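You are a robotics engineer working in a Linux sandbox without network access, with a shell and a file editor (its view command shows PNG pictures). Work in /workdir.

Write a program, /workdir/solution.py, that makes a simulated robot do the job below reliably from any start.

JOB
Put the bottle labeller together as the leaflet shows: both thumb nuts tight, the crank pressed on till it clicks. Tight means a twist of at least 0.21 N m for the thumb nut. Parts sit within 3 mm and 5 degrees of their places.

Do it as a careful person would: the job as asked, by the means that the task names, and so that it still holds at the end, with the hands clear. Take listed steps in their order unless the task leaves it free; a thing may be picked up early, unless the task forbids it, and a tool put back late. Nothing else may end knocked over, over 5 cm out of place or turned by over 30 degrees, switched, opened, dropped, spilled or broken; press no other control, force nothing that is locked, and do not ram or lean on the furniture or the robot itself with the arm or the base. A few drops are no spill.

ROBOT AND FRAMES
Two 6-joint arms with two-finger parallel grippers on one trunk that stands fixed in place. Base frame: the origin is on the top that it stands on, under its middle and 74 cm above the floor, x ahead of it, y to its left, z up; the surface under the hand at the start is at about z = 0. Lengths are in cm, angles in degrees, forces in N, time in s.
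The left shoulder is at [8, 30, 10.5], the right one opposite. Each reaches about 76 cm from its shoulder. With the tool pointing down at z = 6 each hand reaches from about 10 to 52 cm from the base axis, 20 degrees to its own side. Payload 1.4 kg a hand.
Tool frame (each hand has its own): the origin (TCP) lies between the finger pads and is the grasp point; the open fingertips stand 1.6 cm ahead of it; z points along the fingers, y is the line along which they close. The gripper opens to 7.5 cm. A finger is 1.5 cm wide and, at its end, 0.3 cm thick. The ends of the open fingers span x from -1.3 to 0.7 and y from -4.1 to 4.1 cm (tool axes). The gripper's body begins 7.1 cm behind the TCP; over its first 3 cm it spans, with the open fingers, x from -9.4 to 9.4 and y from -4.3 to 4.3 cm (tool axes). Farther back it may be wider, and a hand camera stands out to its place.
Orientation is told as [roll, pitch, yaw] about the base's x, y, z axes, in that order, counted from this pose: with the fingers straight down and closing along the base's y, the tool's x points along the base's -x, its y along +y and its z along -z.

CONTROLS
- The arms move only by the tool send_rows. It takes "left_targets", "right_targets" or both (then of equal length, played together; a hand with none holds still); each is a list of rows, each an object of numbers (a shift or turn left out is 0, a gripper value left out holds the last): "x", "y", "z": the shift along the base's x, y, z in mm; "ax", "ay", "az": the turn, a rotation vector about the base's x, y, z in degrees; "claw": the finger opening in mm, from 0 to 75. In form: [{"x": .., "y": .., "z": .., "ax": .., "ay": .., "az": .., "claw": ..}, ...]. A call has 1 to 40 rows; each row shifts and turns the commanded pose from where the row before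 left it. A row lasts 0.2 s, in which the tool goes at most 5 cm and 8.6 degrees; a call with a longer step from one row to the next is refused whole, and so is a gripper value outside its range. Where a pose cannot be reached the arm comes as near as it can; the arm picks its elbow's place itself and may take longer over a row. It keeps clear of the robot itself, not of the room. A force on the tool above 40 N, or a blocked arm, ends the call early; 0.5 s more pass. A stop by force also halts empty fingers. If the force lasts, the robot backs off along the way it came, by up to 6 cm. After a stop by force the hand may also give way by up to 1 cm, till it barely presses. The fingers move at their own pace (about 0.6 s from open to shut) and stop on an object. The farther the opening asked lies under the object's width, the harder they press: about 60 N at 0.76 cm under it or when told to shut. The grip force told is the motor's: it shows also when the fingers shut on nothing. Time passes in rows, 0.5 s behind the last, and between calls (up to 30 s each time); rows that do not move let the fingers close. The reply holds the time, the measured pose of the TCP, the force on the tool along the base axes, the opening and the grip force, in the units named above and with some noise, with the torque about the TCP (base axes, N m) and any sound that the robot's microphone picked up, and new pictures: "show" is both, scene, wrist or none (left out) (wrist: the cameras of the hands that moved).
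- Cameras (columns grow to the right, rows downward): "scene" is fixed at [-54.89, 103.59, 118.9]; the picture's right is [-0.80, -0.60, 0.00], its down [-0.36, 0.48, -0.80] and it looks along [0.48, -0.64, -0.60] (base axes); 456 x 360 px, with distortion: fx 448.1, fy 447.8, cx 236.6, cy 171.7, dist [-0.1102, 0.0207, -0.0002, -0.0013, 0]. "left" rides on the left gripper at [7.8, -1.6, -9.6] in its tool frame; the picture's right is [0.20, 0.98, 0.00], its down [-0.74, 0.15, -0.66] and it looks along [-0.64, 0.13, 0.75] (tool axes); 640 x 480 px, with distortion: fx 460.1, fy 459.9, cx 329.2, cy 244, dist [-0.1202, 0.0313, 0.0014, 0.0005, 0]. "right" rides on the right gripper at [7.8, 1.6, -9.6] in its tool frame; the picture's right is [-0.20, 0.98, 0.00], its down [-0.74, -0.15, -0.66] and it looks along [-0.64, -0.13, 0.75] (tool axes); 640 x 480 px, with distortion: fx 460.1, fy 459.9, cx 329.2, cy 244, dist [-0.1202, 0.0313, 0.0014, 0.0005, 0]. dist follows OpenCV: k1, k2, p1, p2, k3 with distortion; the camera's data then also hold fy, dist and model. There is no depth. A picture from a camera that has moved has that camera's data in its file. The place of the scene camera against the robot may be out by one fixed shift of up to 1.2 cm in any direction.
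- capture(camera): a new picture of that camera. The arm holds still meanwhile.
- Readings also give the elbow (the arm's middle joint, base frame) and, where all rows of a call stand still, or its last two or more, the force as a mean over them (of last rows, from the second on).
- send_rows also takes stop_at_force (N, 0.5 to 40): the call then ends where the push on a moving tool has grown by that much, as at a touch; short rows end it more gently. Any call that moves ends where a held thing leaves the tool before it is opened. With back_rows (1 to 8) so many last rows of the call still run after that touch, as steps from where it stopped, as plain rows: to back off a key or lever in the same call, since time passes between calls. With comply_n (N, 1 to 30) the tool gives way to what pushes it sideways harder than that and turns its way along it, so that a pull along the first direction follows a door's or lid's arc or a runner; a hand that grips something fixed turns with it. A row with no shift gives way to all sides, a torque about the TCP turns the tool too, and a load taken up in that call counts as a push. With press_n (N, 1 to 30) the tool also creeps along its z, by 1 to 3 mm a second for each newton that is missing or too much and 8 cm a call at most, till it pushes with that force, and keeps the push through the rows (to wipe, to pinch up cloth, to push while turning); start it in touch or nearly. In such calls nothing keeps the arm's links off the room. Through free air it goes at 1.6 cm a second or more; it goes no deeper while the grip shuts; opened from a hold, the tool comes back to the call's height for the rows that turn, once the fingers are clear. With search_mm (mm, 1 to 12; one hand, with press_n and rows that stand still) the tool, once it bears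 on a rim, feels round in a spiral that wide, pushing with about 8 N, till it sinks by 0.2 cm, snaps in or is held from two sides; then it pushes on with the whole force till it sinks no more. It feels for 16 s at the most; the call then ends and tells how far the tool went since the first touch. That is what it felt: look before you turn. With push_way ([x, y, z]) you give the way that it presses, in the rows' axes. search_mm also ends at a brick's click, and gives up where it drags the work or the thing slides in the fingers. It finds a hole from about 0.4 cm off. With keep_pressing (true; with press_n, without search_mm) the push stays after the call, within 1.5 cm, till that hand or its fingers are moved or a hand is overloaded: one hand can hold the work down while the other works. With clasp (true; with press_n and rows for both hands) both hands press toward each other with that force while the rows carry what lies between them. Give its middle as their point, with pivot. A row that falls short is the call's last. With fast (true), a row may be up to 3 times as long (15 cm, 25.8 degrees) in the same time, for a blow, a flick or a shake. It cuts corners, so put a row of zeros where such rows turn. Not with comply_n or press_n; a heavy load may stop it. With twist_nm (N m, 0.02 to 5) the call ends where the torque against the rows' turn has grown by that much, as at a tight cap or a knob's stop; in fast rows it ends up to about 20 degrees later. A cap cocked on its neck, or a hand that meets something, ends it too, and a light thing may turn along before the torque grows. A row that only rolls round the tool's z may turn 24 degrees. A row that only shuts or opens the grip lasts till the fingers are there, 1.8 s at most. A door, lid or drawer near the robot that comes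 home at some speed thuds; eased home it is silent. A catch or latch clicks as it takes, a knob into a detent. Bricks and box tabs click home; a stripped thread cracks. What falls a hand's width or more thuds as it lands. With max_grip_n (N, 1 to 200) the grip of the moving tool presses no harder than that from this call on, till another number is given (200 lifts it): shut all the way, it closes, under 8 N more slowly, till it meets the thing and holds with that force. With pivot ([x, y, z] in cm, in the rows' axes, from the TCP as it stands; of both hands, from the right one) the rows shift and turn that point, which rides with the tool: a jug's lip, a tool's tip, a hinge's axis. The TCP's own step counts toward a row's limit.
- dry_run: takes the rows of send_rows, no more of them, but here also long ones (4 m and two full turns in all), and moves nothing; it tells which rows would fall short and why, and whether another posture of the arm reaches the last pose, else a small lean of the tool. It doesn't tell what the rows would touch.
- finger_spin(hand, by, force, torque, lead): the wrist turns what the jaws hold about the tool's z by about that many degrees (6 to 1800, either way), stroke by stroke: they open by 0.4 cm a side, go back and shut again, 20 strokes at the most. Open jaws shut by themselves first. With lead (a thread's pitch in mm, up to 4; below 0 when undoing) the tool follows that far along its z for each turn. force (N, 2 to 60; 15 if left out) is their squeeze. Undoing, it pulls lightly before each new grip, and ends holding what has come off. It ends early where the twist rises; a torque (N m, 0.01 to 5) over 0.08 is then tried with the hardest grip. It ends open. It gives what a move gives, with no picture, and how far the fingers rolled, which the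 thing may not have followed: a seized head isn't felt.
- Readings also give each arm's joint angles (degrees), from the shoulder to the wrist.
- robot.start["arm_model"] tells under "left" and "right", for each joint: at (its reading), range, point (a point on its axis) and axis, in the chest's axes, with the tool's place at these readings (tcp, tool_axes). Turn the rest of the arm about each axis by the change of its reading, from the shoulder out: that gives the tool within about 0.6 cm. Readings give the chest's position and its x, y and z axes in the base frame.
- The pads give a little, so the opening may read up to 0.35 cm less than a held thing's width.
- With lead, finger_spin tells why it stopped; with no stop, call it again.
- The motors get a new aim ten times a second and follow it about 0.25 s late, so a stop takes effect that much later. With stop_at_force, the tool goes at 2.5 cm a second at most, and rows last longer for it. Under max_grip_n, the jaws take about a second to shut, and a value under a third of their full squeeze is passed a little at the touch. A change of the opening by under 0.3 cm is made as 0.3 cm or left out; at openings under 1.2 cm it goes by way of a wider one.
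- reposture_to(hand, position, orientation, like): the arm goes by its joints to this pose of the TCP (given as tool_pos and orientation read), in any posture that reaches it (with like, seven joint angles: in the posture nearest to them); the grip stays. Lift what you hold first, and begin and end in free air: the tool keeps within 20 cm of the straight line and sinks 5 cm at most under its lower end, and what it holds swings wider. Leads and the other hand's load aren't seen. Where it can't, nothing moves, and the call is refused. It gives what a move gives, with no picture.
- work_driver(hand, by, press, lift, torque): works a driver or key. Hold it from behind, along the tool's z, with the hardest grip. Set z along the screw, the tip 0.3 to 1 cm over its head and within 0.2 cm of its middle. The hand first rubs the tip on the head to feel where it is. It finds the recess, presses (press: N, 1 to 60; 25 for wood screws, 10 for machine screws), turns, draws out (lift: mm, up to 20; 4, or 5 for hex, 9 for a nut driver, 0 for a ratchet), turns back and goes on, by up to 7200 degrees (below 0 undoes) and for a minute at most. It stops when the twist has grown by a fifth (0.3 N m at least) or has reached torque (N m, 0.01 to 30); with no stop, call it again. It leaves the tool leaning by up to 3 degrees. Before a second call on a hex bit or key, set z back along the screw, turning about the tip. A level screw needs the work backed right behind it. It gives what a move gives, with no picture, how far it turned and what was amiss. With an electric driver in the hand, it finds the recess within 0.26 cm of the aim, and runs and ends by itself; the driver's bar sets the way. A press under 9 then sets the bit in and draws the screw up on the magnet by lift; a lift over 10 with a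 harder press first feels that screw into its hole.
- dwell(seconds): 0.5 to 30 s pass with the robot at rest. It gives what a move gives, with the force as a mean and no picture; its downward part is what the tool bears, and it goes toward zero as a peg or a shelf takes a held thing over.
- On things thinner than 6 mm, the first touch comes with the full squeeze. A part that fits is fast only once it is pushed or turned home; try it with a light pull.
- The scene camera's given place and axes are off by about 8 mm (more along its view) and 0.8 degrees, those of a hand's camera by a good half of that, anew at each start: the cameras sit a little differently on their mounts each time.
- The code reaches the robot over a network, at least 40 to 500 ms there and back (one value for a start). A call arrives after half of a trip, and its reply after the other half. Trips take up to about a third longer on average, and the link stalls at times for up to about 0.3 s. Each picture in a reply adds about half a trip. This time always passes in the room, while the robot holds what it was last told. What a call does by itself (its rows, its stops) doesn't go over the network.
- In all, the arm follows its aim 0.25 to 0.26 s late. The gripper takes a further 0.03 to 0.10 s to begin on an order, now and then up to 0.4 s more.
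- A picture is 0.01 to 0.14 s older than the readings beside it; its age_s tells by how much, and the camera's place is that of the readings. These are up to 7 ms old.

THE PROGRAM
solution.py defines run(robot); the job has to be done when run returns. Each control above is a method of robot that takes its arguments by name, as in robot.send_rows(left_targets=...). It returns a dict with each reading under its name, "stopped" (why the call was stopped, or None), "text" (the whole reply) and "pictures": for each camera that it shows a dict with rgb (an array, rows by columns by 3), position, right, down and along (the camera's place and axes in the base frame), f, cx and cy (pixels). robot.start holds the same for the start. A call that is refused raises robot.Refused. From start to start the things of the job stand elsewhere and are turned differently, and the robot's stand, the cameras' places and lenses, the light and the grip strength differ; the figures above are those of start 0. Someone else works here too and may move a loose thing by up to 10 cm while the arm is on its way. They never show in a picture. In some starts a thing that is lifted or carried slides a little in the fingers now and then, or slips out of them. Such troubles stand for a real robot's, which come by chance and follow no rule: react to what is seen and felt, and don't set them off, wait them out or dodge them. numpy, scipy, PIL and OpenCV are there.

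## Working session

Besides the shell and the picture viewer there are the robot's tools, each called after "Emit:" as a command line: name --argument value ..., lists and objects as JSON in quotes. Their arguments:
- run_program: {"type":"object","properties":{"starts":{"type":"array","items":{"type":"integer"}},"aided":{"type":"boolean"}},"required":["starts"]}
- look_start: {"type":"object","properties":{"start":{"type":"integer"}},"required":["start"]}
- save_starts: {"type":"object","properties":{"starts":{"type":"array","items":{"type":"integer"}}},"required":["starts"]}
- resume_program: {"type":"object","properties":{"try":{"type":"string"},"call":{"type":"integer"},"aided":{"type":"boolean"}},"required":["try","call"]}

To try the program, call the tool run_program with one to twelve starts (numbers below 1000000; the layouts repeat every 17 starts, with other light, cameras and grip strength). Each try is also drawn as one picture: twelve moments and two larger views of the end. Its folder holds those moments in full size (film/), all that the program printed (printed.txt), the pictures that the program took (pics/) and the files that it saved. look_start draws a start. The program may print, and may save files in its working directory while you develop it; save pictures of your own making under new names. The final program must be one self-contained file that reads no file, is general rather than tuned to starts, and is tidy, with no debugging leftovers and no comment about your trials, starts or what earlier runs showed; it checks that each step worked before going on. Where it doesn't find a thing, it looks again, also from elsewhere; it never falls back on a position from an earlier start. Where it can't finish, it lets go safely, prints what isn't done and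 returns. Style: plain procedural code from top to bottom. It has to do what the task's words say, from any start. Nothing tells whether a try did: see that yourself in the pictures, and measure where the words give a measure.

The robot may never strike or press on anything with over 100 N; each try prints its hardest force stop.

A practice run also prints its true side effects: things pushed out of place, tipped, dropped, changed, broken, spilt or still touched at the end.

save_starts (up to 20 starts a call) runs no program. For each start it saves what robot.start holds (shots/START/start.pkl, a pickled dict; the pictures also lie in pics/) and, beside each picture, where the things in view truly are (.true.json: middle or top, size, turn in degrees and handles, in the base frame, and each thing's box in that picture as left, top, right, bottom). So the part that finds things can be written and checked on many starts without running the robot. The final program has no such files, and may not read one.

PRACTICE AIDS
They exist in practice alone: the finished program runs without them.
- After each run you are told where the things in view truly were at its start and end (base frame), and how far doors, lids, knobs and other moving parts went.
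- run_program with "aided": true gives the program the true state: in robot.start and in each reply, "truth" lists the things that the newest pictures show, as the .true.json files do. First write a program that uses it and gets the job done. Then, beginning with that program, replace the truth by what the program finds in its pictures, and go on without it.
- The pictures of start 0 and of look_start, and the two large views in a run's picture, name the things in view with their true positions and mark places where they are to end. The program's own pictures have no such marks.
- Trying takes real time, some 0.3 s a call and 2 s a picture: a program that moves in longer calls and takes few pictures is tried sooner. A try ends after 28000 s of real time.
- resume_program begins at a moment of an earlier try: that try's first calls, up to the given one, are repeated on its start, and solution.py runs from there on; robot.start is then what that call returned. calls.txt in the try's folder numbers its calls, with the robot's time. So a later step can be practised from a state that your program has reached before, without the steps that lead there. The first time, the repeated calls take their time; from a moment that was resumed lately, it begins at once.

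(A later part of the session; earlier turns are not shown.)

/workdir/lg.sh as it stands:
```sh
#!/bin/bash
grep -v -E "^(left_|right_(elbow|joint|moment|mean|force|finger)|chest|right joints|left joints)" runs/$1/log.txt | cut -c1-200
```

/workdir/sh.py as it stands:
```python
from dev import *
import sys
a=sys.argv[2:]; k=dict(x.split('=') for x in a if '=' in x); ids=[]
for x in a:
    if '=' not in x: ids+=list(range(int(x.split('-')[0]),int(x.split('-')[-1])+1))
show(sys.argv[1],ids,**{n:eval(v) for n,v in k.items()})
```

View /workdir/pics/m.png

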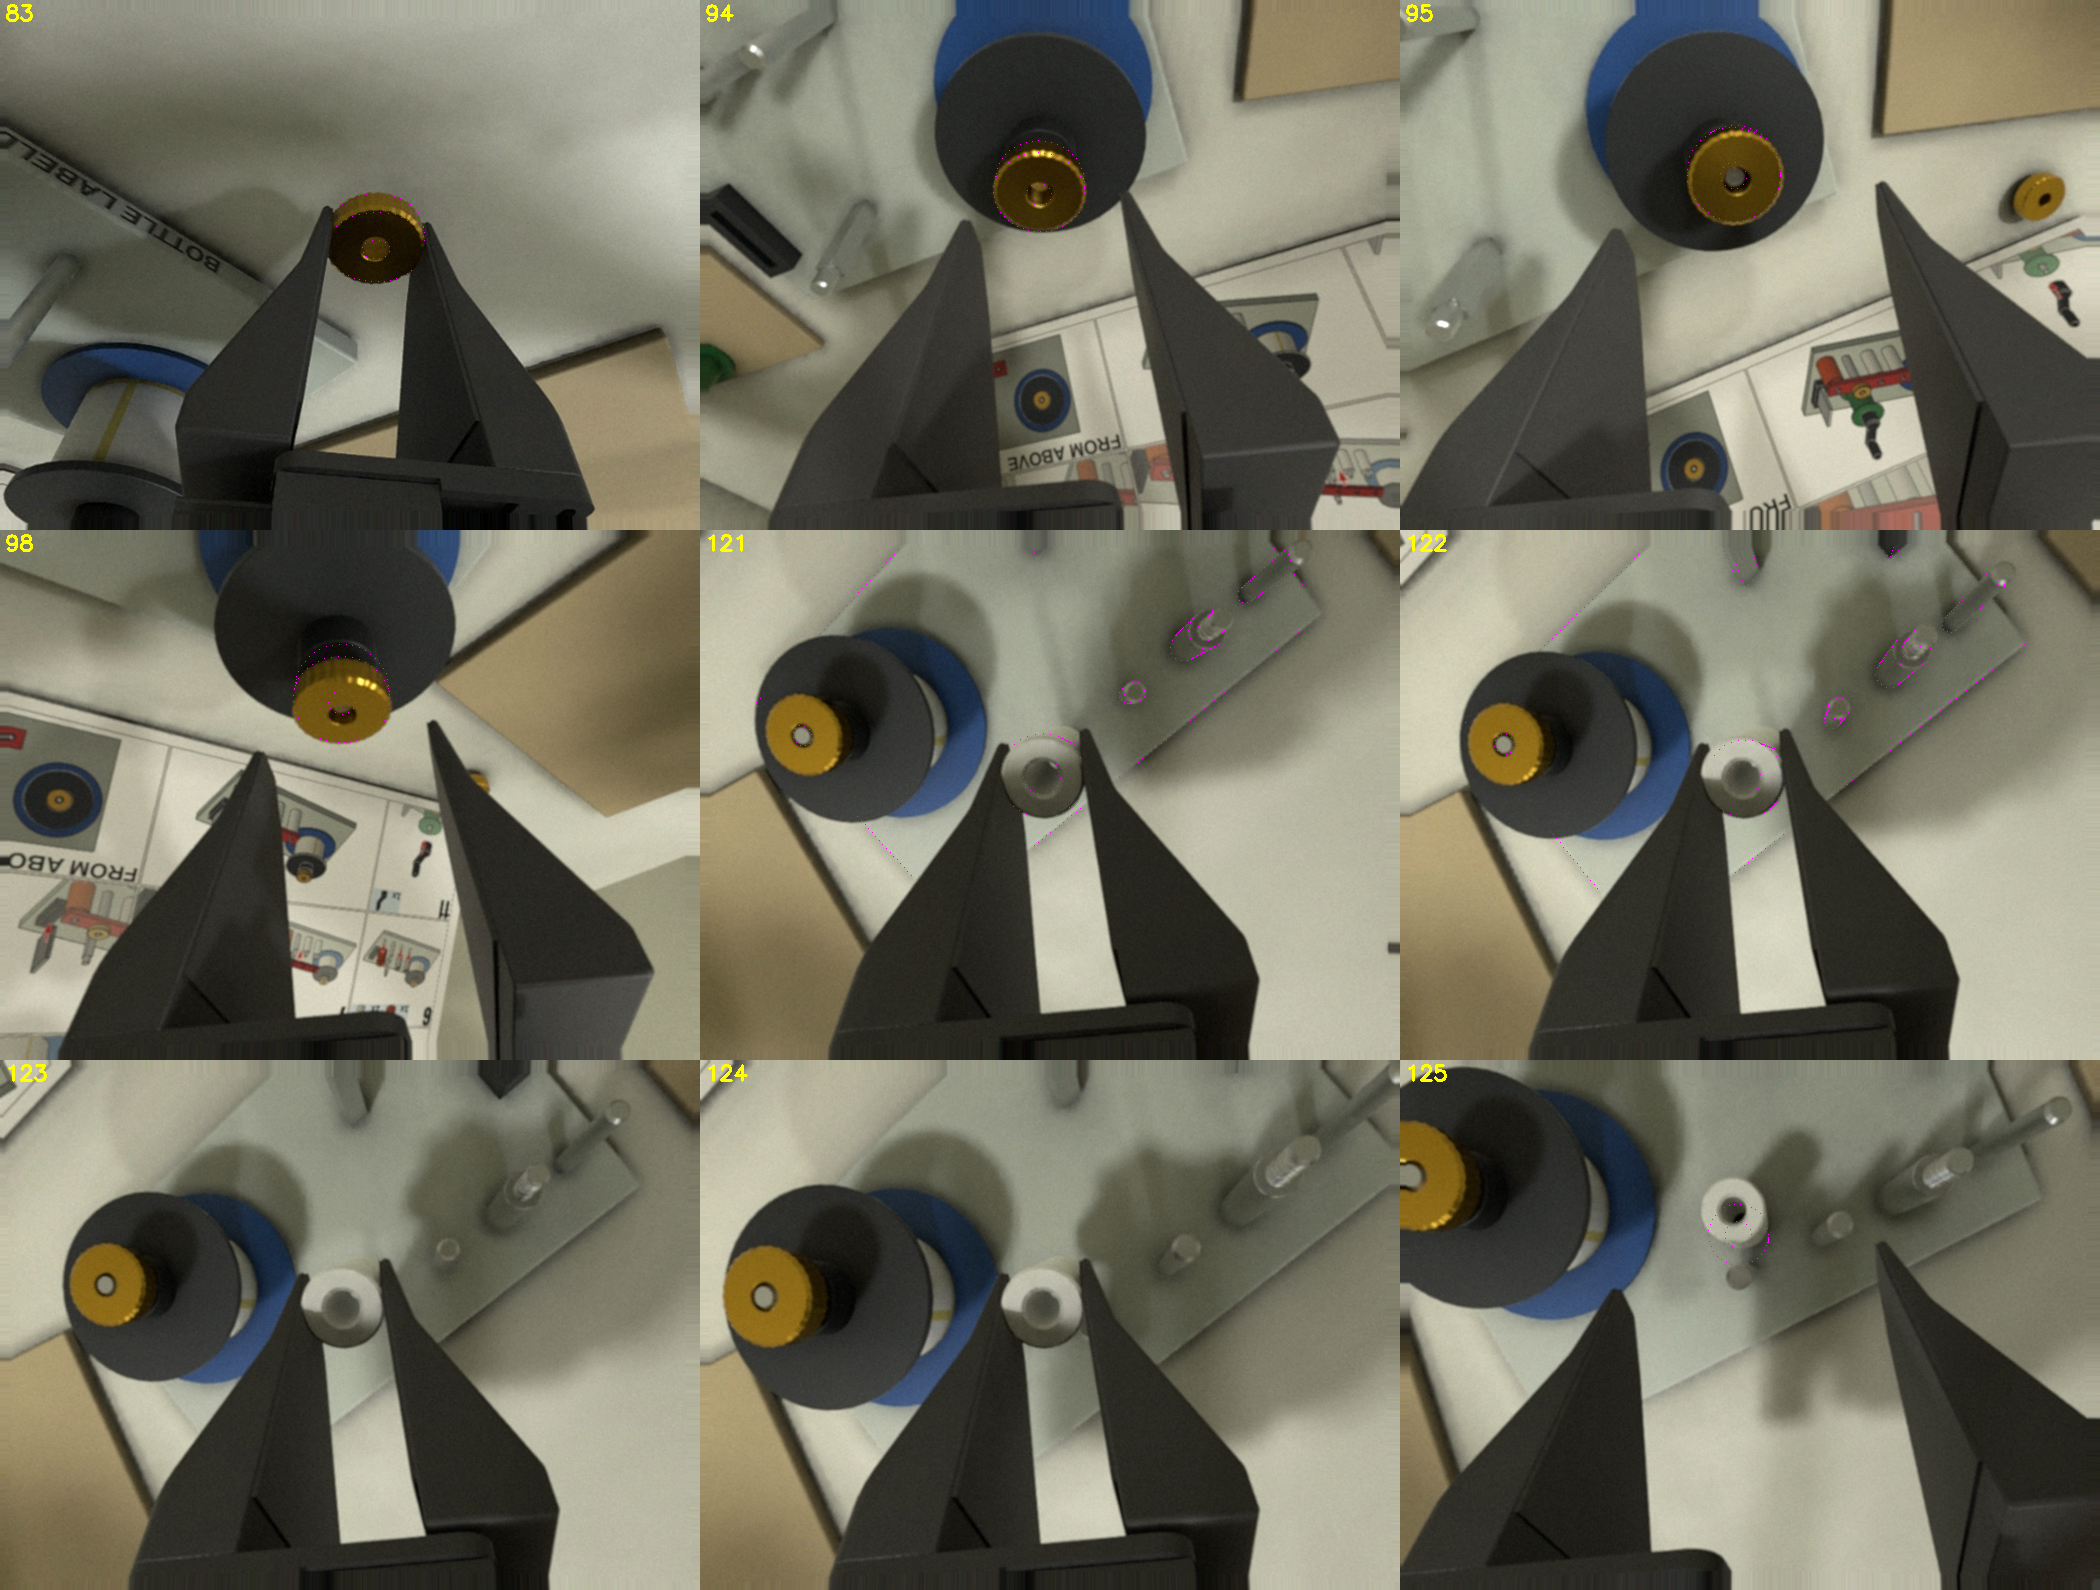

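```bash
cd /workdir && ./lg.sh 011_start1 | grep -v -E " (follow|lower|found|over|deck|mount) " | cut -c1-140 | sed 's/all=\[[^]]*\]//' | awk '!/ turn /||NR%5==0' | grep -v -E "closed|approach" | cut -c1-130 | head -190
```

```text
  63    174 locate reel plate score=0.72 moved=[0.2 2.5 -0.0 0.1 -0.4 -0.0] pic27
  63    174 check reel plate beside=32.38 over=-0.79 lean=0.00
  63    174 plan reel plate hand=left final=True costs=[0.24 0.43 1.70] tilts=[24.00 24.00] at=[40.10 24.34 1.91]
  80    202 load reel plate share=0.74 count=276  moved=[-0.3 0.2 0.8 -0.3 0.1 0.1] pic31
  83    204 load reel plate share=0.74 count=276  moved=[-0.0 0.0 0.0 -0.0 -0.0 0.0] pic32
 117    254 locate reel plate score=0.74 moved=[-2.6 -0.8 -0.8 0.8 0.2 0.0] pic33
 117    254 check reel plate beside=0.09 over=-0.01 lean=0.00
 124    285 locate label reel score=0.62 moved=[0.1 0.9 0.1 0.6 0.2 -0.0] pic36
 124    285 check label reel beside=33.63 over=-1.00 lean=0.00
 124    285 plan label reel hand=left final=True costs=[0.25 0.22 0.63] tilts=[30.00 30.00] at=[25.21 24.02 3.23]
 140    312 load label reel share=0.66 count=272  moved=[-0.6 0.1 0.9 -0.2 -0.8 0.1] pic40
 143    314 load label reel share=0.68 count=272  moved=[-0.4 0.1 0.4 0.0 -0.1 -0.0] pic41
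 174    360 locate label reel score=0.67 moved=[-1.2 -1.6 0.4 0.2 0.1 0.0] pic42
 174    360 check label reel beside=0.24 over=0.12 lean=0.00
 180    373 locate reel cover score=0.71 moved=[0.2 2.0 0.9 0.2 -0.3 0.0] pic45
 180    373 check reel cover beside=19.90 over=-4.97 lean=0.00
 180    373 plan reel cover hand=left final=True costs=[0.34 0.53 1.70] tilts=[24.00 24.00] at=[42.68 11.31 2.00]
 197    393 load reel cover share=0.74 count=239  moved=[0.6 0.1 1.1 -0.2 -0.4 0.1] pic49
 200    396 load reel cover share=0.73 count=239  moved=[-0.0 0.0 0.0 -0.0 -0.0 0.0] pic50
 223    427 locate reel cover score=0.67 moved=[0.5 1.3 -0.2 -0.2 0.7 -0.0] pic51
 223    427 check reel cover beside=0.06 over=0.11 lean=0.00
 229    443 locate thumb nut 1 score=0.68 moved=[0.5 0.1 -0.4 -1.8 -3.5 -0.2] pic54
 229    443 check thumb nut 1 beside=17.50 over=-7.35 lean=0.00
 229    443 plan thumb nut 1 hand=right final=True costs=[1.36 0.00 0.00] tilts=[0.26 0.26] at=[28.56 7.81 1.44]
 247    475 load thumb nut 1 share=0.71 count=63  moved=[0.1 -0.2 -0.1 0.0 -0.5 0.0] pic58
 250    477 load thumb nut 1 share=0.68 count=63  moved=[-0.1 -0.0 0.1 0.0 -0.1 0.0] pic59
 257    485 turn  ran=True went=[-1.1 1.0 -0.3 0.5 0.2 -29.5] moment=[-0.10 0.09 0.09] force=[0.70 1.10 2.80] width=2.85
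 267    502 locate thumb nut 1 score=0.53 moved=[0.9 0.6 1.5 2.1 2.2 0.0] pic60
 267    502 check thumb nut 1 beside=0.09 over=0.73 lean=0.00
 288    534 turn  ran=True went=[0.1 -0.8 -0.9 -0.3 1.2 -77.0] moment=[0.01 -0.09 0.08] force=[0.10 1.50 0.60] width=2.89
 323    600 turn  ran=True went=[-0.1 0.3 -0.8 -0.4 0.7 -77.2] moment=[-0.08 -0.01 0.03] force=[0.80 0.50 3.20] width=2.96
 358    666 turn  ran=True went=[-0.1 0.3 -0.8 -0.2 0.8 -77.5] moment=[-0.01 0.06 0.08] force=[2.10 1.00 3.10] width=2.89
 397    741 locate thumb nut 1 score=0.58 moved=[-0.5 0.2 2.4 -2.1 -0.7 -0.0] pic64
 397    741 check thumb nut 1 beside=0.05 over=0.24 lean=0.00
 425    786 turn  ran=True went=[-0.7 1.5 -0.9 -0.5 0.6 -71.0] moment=[-0.05 -0.02 0.09] force=[1.80 0.00 2.80] width=2.89
 460    849 turn  ran=True went=[-0.9 1.2 -0.9 -0.4 0.9 -71.2] moment=[-0.08 0.04 0.07] force=[2.20 1.50 4.40] width=2.92
 495    913 turn  ran=True went=[-0.7 0.7 -0.5 -0.6 0.7 -71.0] moment=[-0.03 -0.05 0.06] force=[1.20 0.80 3.00] width=2.92
 528    985 locate thumb nut 1 score=0.55 moved=[-0.8 0.2 0.5 0.2 4.0 0.0] pic68
 528    985 check thumb nut 1 beside=0.09 over=0.05 lean=0.00
 563 ! {'stopped': 'stopped in row 7 (right hand): the torque grew by the amount asked; the commanded pose is now the measured one
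 569 ! {'stopped': 'stopped in row 8 (right hand): the torque grew by the amount asked; the commanded pose is now the measured one
 578   1074 locate thumb nut 1 score=0.55 moved=[-0.1 0.4 -0.5 -0.9 -1.2 -0.0] pic72
 578   1074 check thumb nut 1 beside=0.04 over=-0.05 lean=0.00
 585   1095 locate guide roller 1 score=0.61 moved=[-1.5 -1.3 0.5 0.4 0.5 -0.0] pic75
 585   1095 check guide roller 1 beside=18.93 over=-0.80 lean=0.38
 585   1095 plan guide roller 1 hand=right final=True costs=[0.18 0.27 0.31] tilts=[14.62 15.00] at=[35.77 -32.37 3.42]
 602   1120 load guide roller 1 share=0.64 count=77  moved=[0.2 0.2 0.1 -0.1 0.0 0.0] pic79
 605   1122 load guide roller 1 share=0.65 count=77  moved=[0.0 0.0 -0.1 0.0 -0.1 -0.0] pic80
 611   1127 look guide roller 1  pic81
 612   1131 wiggle  radius=0.25 went=[2.0 2.2 -0.1 0.8 -0.7 -0.3] force=[-0.80 -0.50 5.80]
 613   1135 wiggle  radius=0.40 went=[2.8 3.0 -0.1 1.0 -0.5 -0.6] force=[0.40 -0.20 5.40]
 614   1138 wiggle  radius=0.55 went=[3.2 3.2 -0.3 1.1 -0.2 -0.5] force=[0.30 -0.40 5.80]
 615   1142 wiggle  radius=0.70 went=[3.3 2.4 -0.2 0.8 -0.4 -0.3] force=[1.50 0.40 6.60]
 621   1148 load guide roller 1 share=0.63 count=77  moved=[0.0 0.0 -0.0 -0.0 0.1 0.0] pic82
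 624   1150 load guide roller 1 share=0.67 count=77  moved=[0.2 0.0 -0.0 0.0 0.2 -0.0] pic83
 629   1153 look guide roller 1  pic84
 630   1157 wiggle  radius=0.25 went=[2.3 2.0 -0.2 0.6 -0.3 -0.6] force=[1.20 0.80 5.80]
 631   1161 wiggle  radius=0.40 went=[3.2 3.1 -0.2 1.0 -0.6 -0.6] force=[-0.90 0.10 4.90]
 632   1165 wiggle  radius=0.55 went=[3.8 2.2 -0.1 0.8 -0.3 -0.8] force=[0.20 -0.80 5.90]
 633   1169 wiggle  radius=0.70 went=[4.0 1.9 -0.0 0.9 -0.2 -0.7] force=[0.90 -0.10 5.80]
 639   1174 load guide roller 1 share=0.64 count=77  moved=[-0.0 0.0 -0.0 -0.0 -0.1 0.0] pic85
 642   1176 load guide roller 1 share=0.68 count=77  moved=[-0.1 -0.0 0.1 0.0 -0.0 -0.0] pic86
 647   1180 look guide roller 1  pic87
 648   1184 wiggle  radius=0.25 went=[1.9 2.3 -0.1 0.6 -0.8 -0.5] force=[-1.30 0.30 5.10]
 649   1188 wiggle  radius=0.40 went=[2.9 3.8 0.0 0.9 -0.8 -0.5] force=[1.80 0.90 5.70]
 650   1191 wiggle  radius=0.55 went=[3.5 3.7 0.4 1.0 -0.5 -0.7] force=[0.90 0.20 5.40]
 651   1195 wiggle  radius=0.70 went=[4.1 3.5 0.4 0.8 -0.6 -0.7] force=[1.80 -0.40 5.50]
 653   1198 trouble  text=the guide roller 1 did not go onto its place | None
 656   1203 load guide roller 1 share=0.63 count=75  moved=[-1.8 -0.0 0.2 0.1 -1.9 -0.0] pic88
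 675   1238 locate guide roller 1 score=0.54 moved=[0.2 -2.0 -0.7 -0.2 0.4 0.0] pic89
 675   1238 check guide roller 1 beside=11.36 over=-1.50 lean=0.00
 675   1238 plan guide roller 1 hand=right final=True costs=[0.17 0.27 0.31] tilts=[15.00 15.00] at=[19.97 -8.12 2.68]
 692   1262 load guide roller 1 share=0.68 count=78  moved=[0.4 0.4 0.3 -0.1 -0.0 0.0] pic93
 695   1264 load guide roller 1 share=0.62 count=78  moved=[-0.1 0.0 -0.1 -0.0 -0.2 0.0] pic94
 702   1270 look guide roller 1  pic95
 703   1274 wiggle  radius=0.25 went=[1.7 2.1 -0.3 0.6 -0.6 -0.7] force=[-0.20 -0.90 5.30]
 704   1277 wiggle  radius=0.40 went=[3.1 3.0 -0.1 0.7 -0.7 -1.0] force=[1.00 -0.20 8.10]
 705   1281 wiggle  radius=0.55 went=[3.4 3.8 0.2 1.2 -0.5 -0.8] force=[0.90 0.60 7.00]
 706   1285 wiggle  radius=0.70 went=[3.6 3.9 0.1 1.0 -0.4 -0.7] force=[1.00 0.30 7.80]
 712   1290 load guide roller 1 share=0.67 count=78  moved=[0.2 -0.0 0.0 0.0 0.3 -0.0] pic96
 715   1292 load guide roller 1 share=0.70 count=78  moved=[-0.0 0.0 -0.0 0.0 -0.0 -0.0] pic97
 720   1296 look guide roller 1  pic98
 721   1300 wiggle  radius=0.25 went=[1.2 2.0 -0.2 0.6 -0.6 -1.2] force=[0.50 -0.30 6.60]
 722   1304 wiggle  radius=0.40 went=[2.1 2.9 0.0 0.8 -0.6 -1.1] force=[0.40 -0.60 5.00]
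 723   1308 wiggle  radius=0.55 went=[2.4 3.5 0.1 0.9 -0.5 -1.0] force=[1.10 -0.40 5.70]
 724   1312 wiggle  radius=0.70 went=[2.7 3.3 0.2 0.9 -0.5 -1.0] force=[1.20 1.10 5.30]
 730   1317 load guide roller 1 share=0.68 count=79  moved=[0.3 -0.0 -0.0 0.1 0.3 -0.0] pic99
 733   1318 load guide roller 1 share=0.64 count=78  moved=[-0.4 -0.0 -0.1 0.1 -0.5 -0.0] pic10
 763   1361 locate guide roller 1 score=0.53 moved=[-0.2 -0.5 -0.3 0.3 -0.4 -0.0] pic101
 763   1361 check guide roller 1 beside=0.03 over=0.06 lean=0.00
 770   1382 locate guide roller 2 score=0.60 moved=[0.3 0.1 0.1 0.3 -1.9 1.1] pic104
 770   1382 check guide roller 2 beside=37.29 over=-2.86 lean=89.48
 770   1382 plan guide roller 2 hand=right final=True costs=[0.48 0.29 1.09] tilts=[37.48 52.00] at=[17.49 -53.55 1.28]
 788   1419 load guide roller 2 share=0.62 count=58  moved=[0.3 0.1 -0.9 -0.1 0.5 0.1] pic108
 791   1421 load guide roller 2 share=0.67 count=58  moved=[-0.3 0.0 -0.3 -0.0 -0.2 0.0] pic109
 799   1427 look guide roller 2  pic110
 800   1431 wiggle  radius=0.25 went=[1.3 5.4 0.4 1.6 -0.4 -0.2] force=[-0.10 0.70 4.10]
 801   1435 wiggle  radius=0.40 went=[1.3 5.0 0.4 1.6 -0.5 -0.3] force=[-1.50 0.30 2.90]
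 802   1439 wiggle  radius=0.55 went=[1.3 4.1 0.7 1.4 0.1 -0.6] force=[1.50 -1.10 3.70]
 803   1443 wiggle  radius=0.70 went=[2.6 4.0 0.6 1.6 -0.1 -0.7] force=[2.00 -1.40 4.90]
 809   1448 load guide roller 2 share=0.57 count=58  moved=[0.0 -0.1 -0.1 0.0 -0.2 -0.1] pic111
 812   1450 load guide roller 2 share=0.66 count=58  moved=[0.1 0.0 0.1 -0.0 -0.2 0.0] pic112
 820   1456 look guide roller 2  pic113
 821   1460 wiggle  radius=0.25 went=[-0.2 -1.2 -10.1 -0.5 0.7 -0.4] force=[0.10 -0.80 0.30]
 845   1503 locate guide roller 2 score=0.63 moved=[-0.4 -0.6 -0.7 -0.6 0.4 -0.0] pic114
 845   1503 check guide roller 2 beside=0.01 over=0.05 lean=0.00
 851   1518 locate press roller score=0.70 moved=[0.0 0.2 1.5 0.2 -0.4 0.0] pic117
 851   1518 check press roller beside=29.23 over=-0.87 lean=0.00
 851   1518 plan press roller hand=right final=True costs=[0.28 0.56 0.00] tilts=[0.26 0.26] at=[26.30 -54.44 3.27]
 869   1556 load press roller share=0.80 count=101  moved=[-0.2 -0.4 1.3 0.2 -0.7 0.0] pic121
 872   1558 load press roller share=0.81 count=99  moved=[-0.2 -0.1 0.2 0.0 0.1 0.0] pic122
 896   1589 locate press roller score=0.61 moved=[-0.8 1.1 1.3 0.0 0.1 -0.0] pic123
 896   1589 check press roller beside=0.09 over=-0.05 lean=0.00
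 903   1610 locate bridge bar score=0.69 moved=[-1.5 1.3 1.4 -0.6 7.4 0.1] pic126
 903   1610 check bridge bar beside=24.60 over=-5.24 lean=0.00
 903   1610 plan bridge bar hand=right final=True costs=[0.37 0.38 0.00] tilts=[0.26 0.26] at=[24.04 -44.02 2.09]
 921   1643 load bridge bar share=0.73 count=161  moved=[-1.3 -0.1 1.5 -0.1 -1.2 -0.2] pic130
 924   1645 load bridge bar share=0.78 count=161  moved=[-0.3 -0.0 0.1 0.0 -0.5 -0.1] pic131
 946   1686 locate bridge bar score=0.51 moved=[0.7 0.5 1.4 -1.8 -1.6 -0.2] pic132
 946   1686 check bridge bar beside=0.05 over=-0.11 lean=0.00
 953   1708 locate thumb nut 2 score=0.67 moved=[-1.8 0.7 1.3 0.6 0.5 -0.0] pic135
 953   1708 check thumb nut 2 beside=38.30 over=-6.74 lean=0.00
 953   1708 plan thumb nut 2 hand=left final=False costs=[0.67 1.05 0.00] tilts=[0.26 0.26] at=[26.42 16.46 1.62]
 968   1727 load thumb nut 2 share=0.63 count=62  moved=[1.0 0.0 -0.4 -0.0 6.7 0.0] pic139
 985   1768 locate thumb nut 2 score=0.47 moved=[2.1 1.5 -0.7 0.7 -3.0 0.0] pic140
 985   1768 check thumb nut 2 beside=16.42 over=-7.58 lean=0.00
 985   1768 plan thumb nut 2 hand=right final=True costs=[0.63 0.00 0.00] tilts=[0.26 0.26] at=[20.27 -7.96 0.82]
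1003   1798 load thumb nut 2 share=0.69 count=63  moved=[-1.8 -0.2 3.4 0.0 -0.7 0.0] pic144
1006   1800 load thumb nut 2 share=0.70 count=63  moved=[0.0 -0.1 -0.1 0.0 -0.1 0.0] pic145
1026   1837 locate thumb nut 2 score=0.32 moved=[0.8 1.8 1.3 7.8 -1.7 0.2] pic146
1040   1871 trouble  text=the right hand was stopped on its way | None
1060   1918 search thumb nut 2 score=0.69 at=[29.36 -21.79 8.31]
1068   1942 locate thumb nut 2 score=0.63 moved=[-2.2 0.8 -0.2 -0.5 0.7 -0.0] pic162
1068   1942 check thumb nut 2 beside=0.03 over=0.66 lean=0.00
1091   2000 turn  ran=True went=[-0.5 -0.8 -1.5 1.5 -1.3 121.0] moment=[-0.07 -0.01 0.08] force=[1.60 2.00 2.40] width=2.89
1131   2123 turn  ran=True went=[-0.2 -0.8 -1.3 1.4 -1.2 121.2] moment=[-0.06 -0.06 0.01] force=[0.70 1.20 1.50] width=2.89
1155 ! {'stopped': 'stopped in row 33 (right hand): the held thing left the tool; the commanded pose is now the measured one', 'st
1155   2202 trouble  text=the right hand was stopped while it turned a nut | stopped in row 33 (right hand): the held thing left t
1168   2231 locate thumb nut 2 score=0.21 moved=[-1.1 0.6 0.2 10.2 8.1 -0.0] pic166
1183   2276 search thumb nut 2 score=0.56 at=[29.12 -21.79 7.56]
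1189   2289 locate thumb nut 2 score=0.57 moved=[0.3 -0.5 1.2 -0.5 -0.2 0.0] pic176
1189   2289 check thumb nut 2 beside=0.05 over=0.01 lean=0.00
1203 ! {'stopped': 'stopped in row 13 (right hand): the torque grew by the amount asked; the commanded pose is now the measured on
1209 ! {'stopped': 'stopped in row 6 (right hand): the torque grew by the amount asked; the commanded pose is now the measured one
1218   2342 locate thumb nut 2 score=0.55 moved=[0.0 -0.7 1.5 -2.7 0.2 0.0] pic180
1218   2342 check thumb nut 2 beside=0.07 over=0.15 lean=0.00
1225   2361 locate peel plate score=0.56 moved=[0.1 0.7 2.0 0.7 0.2 -0.8] pic183
1225   2361 check peel plate beside=28.03 over=-0.64 lean=0.00
1225   2361 plan peel plate hand=right final=True costs=[0.21 0.16 0.50] tilts=[24.00 24.00] at=[41.63 -53.59 3.72]
1242   2388 load peel plate share=0.66 count=93  moved=[0.2 0.3 0.0 -0.1 0.3 0.1] pic187
1245   2390 load peel plate share=0.67 count=93  moved=[-0.0 -0.1 0.0 0.1 0.0 -0.1] pic188
1252   2396 look peel plate  pic189
1253   2400 wiggle  radius=0.25 went=[1.8 -0.6 -0.2 0.0 -0.3 -0.5] force=[-0.20 0.20 2.00]
1254   2404 wiggle  radius=0.40 went=[4.0 -0.3 -0.1 0.2 -0.4 -0.6] force=[0.00 0.00 4.10]
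1255   2408 wiggle  radius=0.55 went=[4.7 -0.2 0.1 0.1 -0.7 -0.6] force=[0.50 0.20 3.20]
1256   2412 wiggle  radius=0.70 went=[6.0 -0.7 0.1 0.2 -0.6 -0.7] force=[1.20 -0.40 4.10]
1262   2417 load peel plate share=0.63 count=93  moved=[-0.1 -0.0 0.0 0.0 -0.1 0.0] pic190
1265   2419 load peel plate share=0.67 count=93  moved=[-0.1 -0.0 0.0 0.0 -0.1 -0.1] pic191
1272   2424 look peel plate  pic192
1273   2428 wiggle  radius=0.25 went=[1.8 0.4 0.0 0.2 -0.5 -0.4] force=[0.10 0.40 5.20]
1274   2432 wiggle  radius=0.40 went=[3.2 0.6 -0.2 0.5 -0.5 -0.4] force=[0.00 -0.40 4.40]
1275   2436 wiggle  radius=0.55 went=[4.8 0.6 -0.0 0.4 -0.9 -0.3] force=[0.80 0.50 5.00]
1276   2440 wiggle  radius=0.70 went=[5.6 0.5 0.3 0.5 -1.1 -0.4] force=[0.20 1.10 4.20]
1282   2445 load peel plate share=0.65 count=93  moved=[-0.1 0.0 0.0 0.0 -0.1 0.1] pic193
1285   2447 load peel plate share=0.68 count=93  moved=[-0.0 0.0 0.0 -0.1 0.0 -0.1] pic194
1292   2452 look peel plate  pic195
1293   2456 wiggle  radius=0.25 went=[-0.2 0.3 -9.2 0.1 0.4 -0.1] force=[0.20 -0.30 -1.50]
1308   2484 locate peel plate score=0.52 moved=[-0.2 -1.5 -0.3 0.5 1.1 -0.7] pic196
1308   2484 check peel plate beside=0.07 over=0.24 lean=0.00
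1314   2501 locate winding spool score=0.64 moved=[0.1 -1.4 1.5 -0.2 -0.8 -5.4] pic199
1314   2501 bore winding spool clear=[22.83 21.59 18.58 17.89 19.38 19.43 20.93 23.46 27.48 28.96 33.19 36.68 41.11 46.66 51.47 52
1314   2501 check winding spool beside=36.20 over=-0.87 lean=0.10
1314   2501 plan winding spool hand=right final=True costs=[0.32 0.22 0.63] tilts=[30.08 30.00] at=[46.94 -54.62 3.50]
1331   2526 load winding spool share=0.66 count=276  moved=[-0.8 -0.2 -1.0 0.0 0.1 0.0] pic203
1331   2526 bore winding spool clear=[8.28 8.71 8.66 8.56 8.30 8.86 9.70 10.41 11.24 11.95 12.43 13.76 14.99 16.46 17.26 17.21 16.
1334   2529 load winding spool share=0.67 count=279  moved=[0.0 -0.0 -0.0 -0.0 -0.0 -0.0] pic20
1334   2529 bore winding spool clear=[8.01 7.76 8.06 7.95 7.72 8.23 8.97 9.85 10.58 11.33 11.97 12.48 13.85 14.75 16.25 17.02 17.0
1363   2566 locate winding spool score=0.56 moved=[-1.8 -1.6 -0.5 -0.5 0.8 3.9] pic205
1363   2566 bore winding spool clear=[17.51 18.04 17.76 16.86 17.65 18.12 17.69 20.61 21.49 23.59 26.01 27.60 30.17 31.96 33.24 31
1363   2566 check winding spool beside=0.06 over=-0.07 lean=0.00
1369   2580 locate crank score=0.37 moved=[-0.6 0.2 1.7 3.9 6.2 0.1] pic208
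1369   2580 check crank beside=24.11 over=-7.39 lean=86.84
1380   2605 locate crank score=0.41 moved=[-0.8 -0.1 0.6 -1.8 -2.5 0.0] pic211
1380   2605 check crank beside=24.12 over=-7.33 lean=89.92
1391   2627 locate crank score=0.44 moved=[0.5 0.3 0.3 -0.5 -2.6 0.5] pic214
1391   2627 check crank beside=24.09 over=-7.30 lean=87.78
1402   2647 locate crank score=0.44 moved=[1.1 0.1 -0.7 -1.5 0.4 -0.7] pic217
1402   2647 check crank beside=24.20 over=-7.37 lean=87.12
1413   2670 locate crank score=0.44 moved=[-1.7 0.5 -0.4 1.4 2.9 0.4] pic220
1413   2670 check crank beside=24.16 over=-7.41 lean=89.75
```

```bash
cd /workdir && ./lg.sh 011_start14 | awk '$1>=1528 && $1<=1603' | grep -E "deck|lower|over"| cut -c1-150; python sh.py 011_start14 232 233 241 244 245 247 249 250 254 cols=3 s=1
```

```text
1533   2781 deck deck share=0.30 count=158 moved=[0.9 0.5 0.1 0.0 -0.0 -0.1] pic233
1533   2781 trouble  text=the deck is no longer where it was | None
1536   2786 lower  height=7.50 sag=0.38 miss=[-365.3 260.9 -75.0 -0.3 0.2 2.2] force=[1.10 -0.10 0.80]
1537   2787 lower  height=7.01 sag=0.49 miss=[-364.8 261.7 -70.1 -0.3 0.1 2.3] force=[1.10 0.50 -0.30]
1538   2788 lower  height=6.50 sag=0.58 miss=[-365.1 262.3 -65.0 -0.3 0.3 2.4] force=[1.70 0.60 0.30]
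1539   2789 lower  height=5.91 sag=0.58 miss=[-365.5 261.9 -59.1 -0.3 0.4 2.4] force=[1.60 0.10 -0.20]
1540   2790 lower  height=5.42 sag=0.69 miss=[-365.0 261.9 -54.2 -0.3 0.5 2.4] force=[0.40 0.50 -0.20]
1541   2791 lower  height=4.95 sag=0.82 miss=[-365.6 261.5 -49.5 -0.4 0.7 2.3] force=[-0.40 0.70 0.50]
1542   2792 lower  height=4.28 sag=0.75 miss=[-365.6 261.5 -42.8 -0.3 0.7 2.3] force=[-0.50 -1.70 -0.90]
1543   2793 lower  height=3.72 sag=0.79 miss=[-365.0 261.3 -37.2 -0.3 0.7 2.3] force=[-0.10 0.90 -0.20]
1544   2794 lower  height=3.33 sag=1.00 miss=[-365.4 261.5 -33.3 -0.3 0.8 2.3] force=[-0.70 0.40 2.60]
1545   2796 lower  height=3.30 sag=1.27 miss=[-365.4 261.5 -33.0 -0.3 0.8 2.3] force=[-2.20 -1.40 5.90]
1567   2834 again deck share=0.52 moved=[2.4 0.7 0.0 -0.0 -0.0 -0.2]
1573   2848 follow deck share=0.65 count=870 moved=[-0.4 -1.2 -0.0 0.0 0.0 0.1]
1573   2848 check peel plate beside=0.02 over=1.44 lean=0.00
1590   2868 deck deck share=0.59 count=239 moved=[0.7 0.3 -0.0 -0.0 0.1 -0.1] pic245
1593   2870 deck deck share=0.61 count=238 moved=[0.5 0.9 -0.2 -0.1 0.1 -0.0] pic246
1593   2870 over peel plate miss=[1.5 0.1 -6.7 -0.5 -0.5 -0.1]
1594   2871 over peel plate miss=[0.2 -0.2 -7.9 -0.3 -0.4 -0.1]
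1595   2872 over peel plate miss=[-0.6 -0.5 -6.7 -0.2 -0.3 -0.2]
1596   2873 over peel plate miss=[-2.2 -0.1 -4.4 -0.1 0.3 -0.3]
1597   2874 over peel plate miss=[-2.0 -0.5 -4.0 -0.1 0.6 0.0]
1598   2875 over peel plate miss=[-2.0 -0.1 -3.9 -0.0 0.6 0.0]
1600   2876 lower  height=1.75 sag=0.29 miss=[-1.5 -0.2 -17.5 0.0 0.9 0.0] force=[-0.20 -0.80 5.90]
1601   2877 lower  height=1.73 sag=0.57 miss=[-1.6 -0.4 -17.3 -0.1 1.0 0.0] force=[0.10 -0.30 9.00]
```

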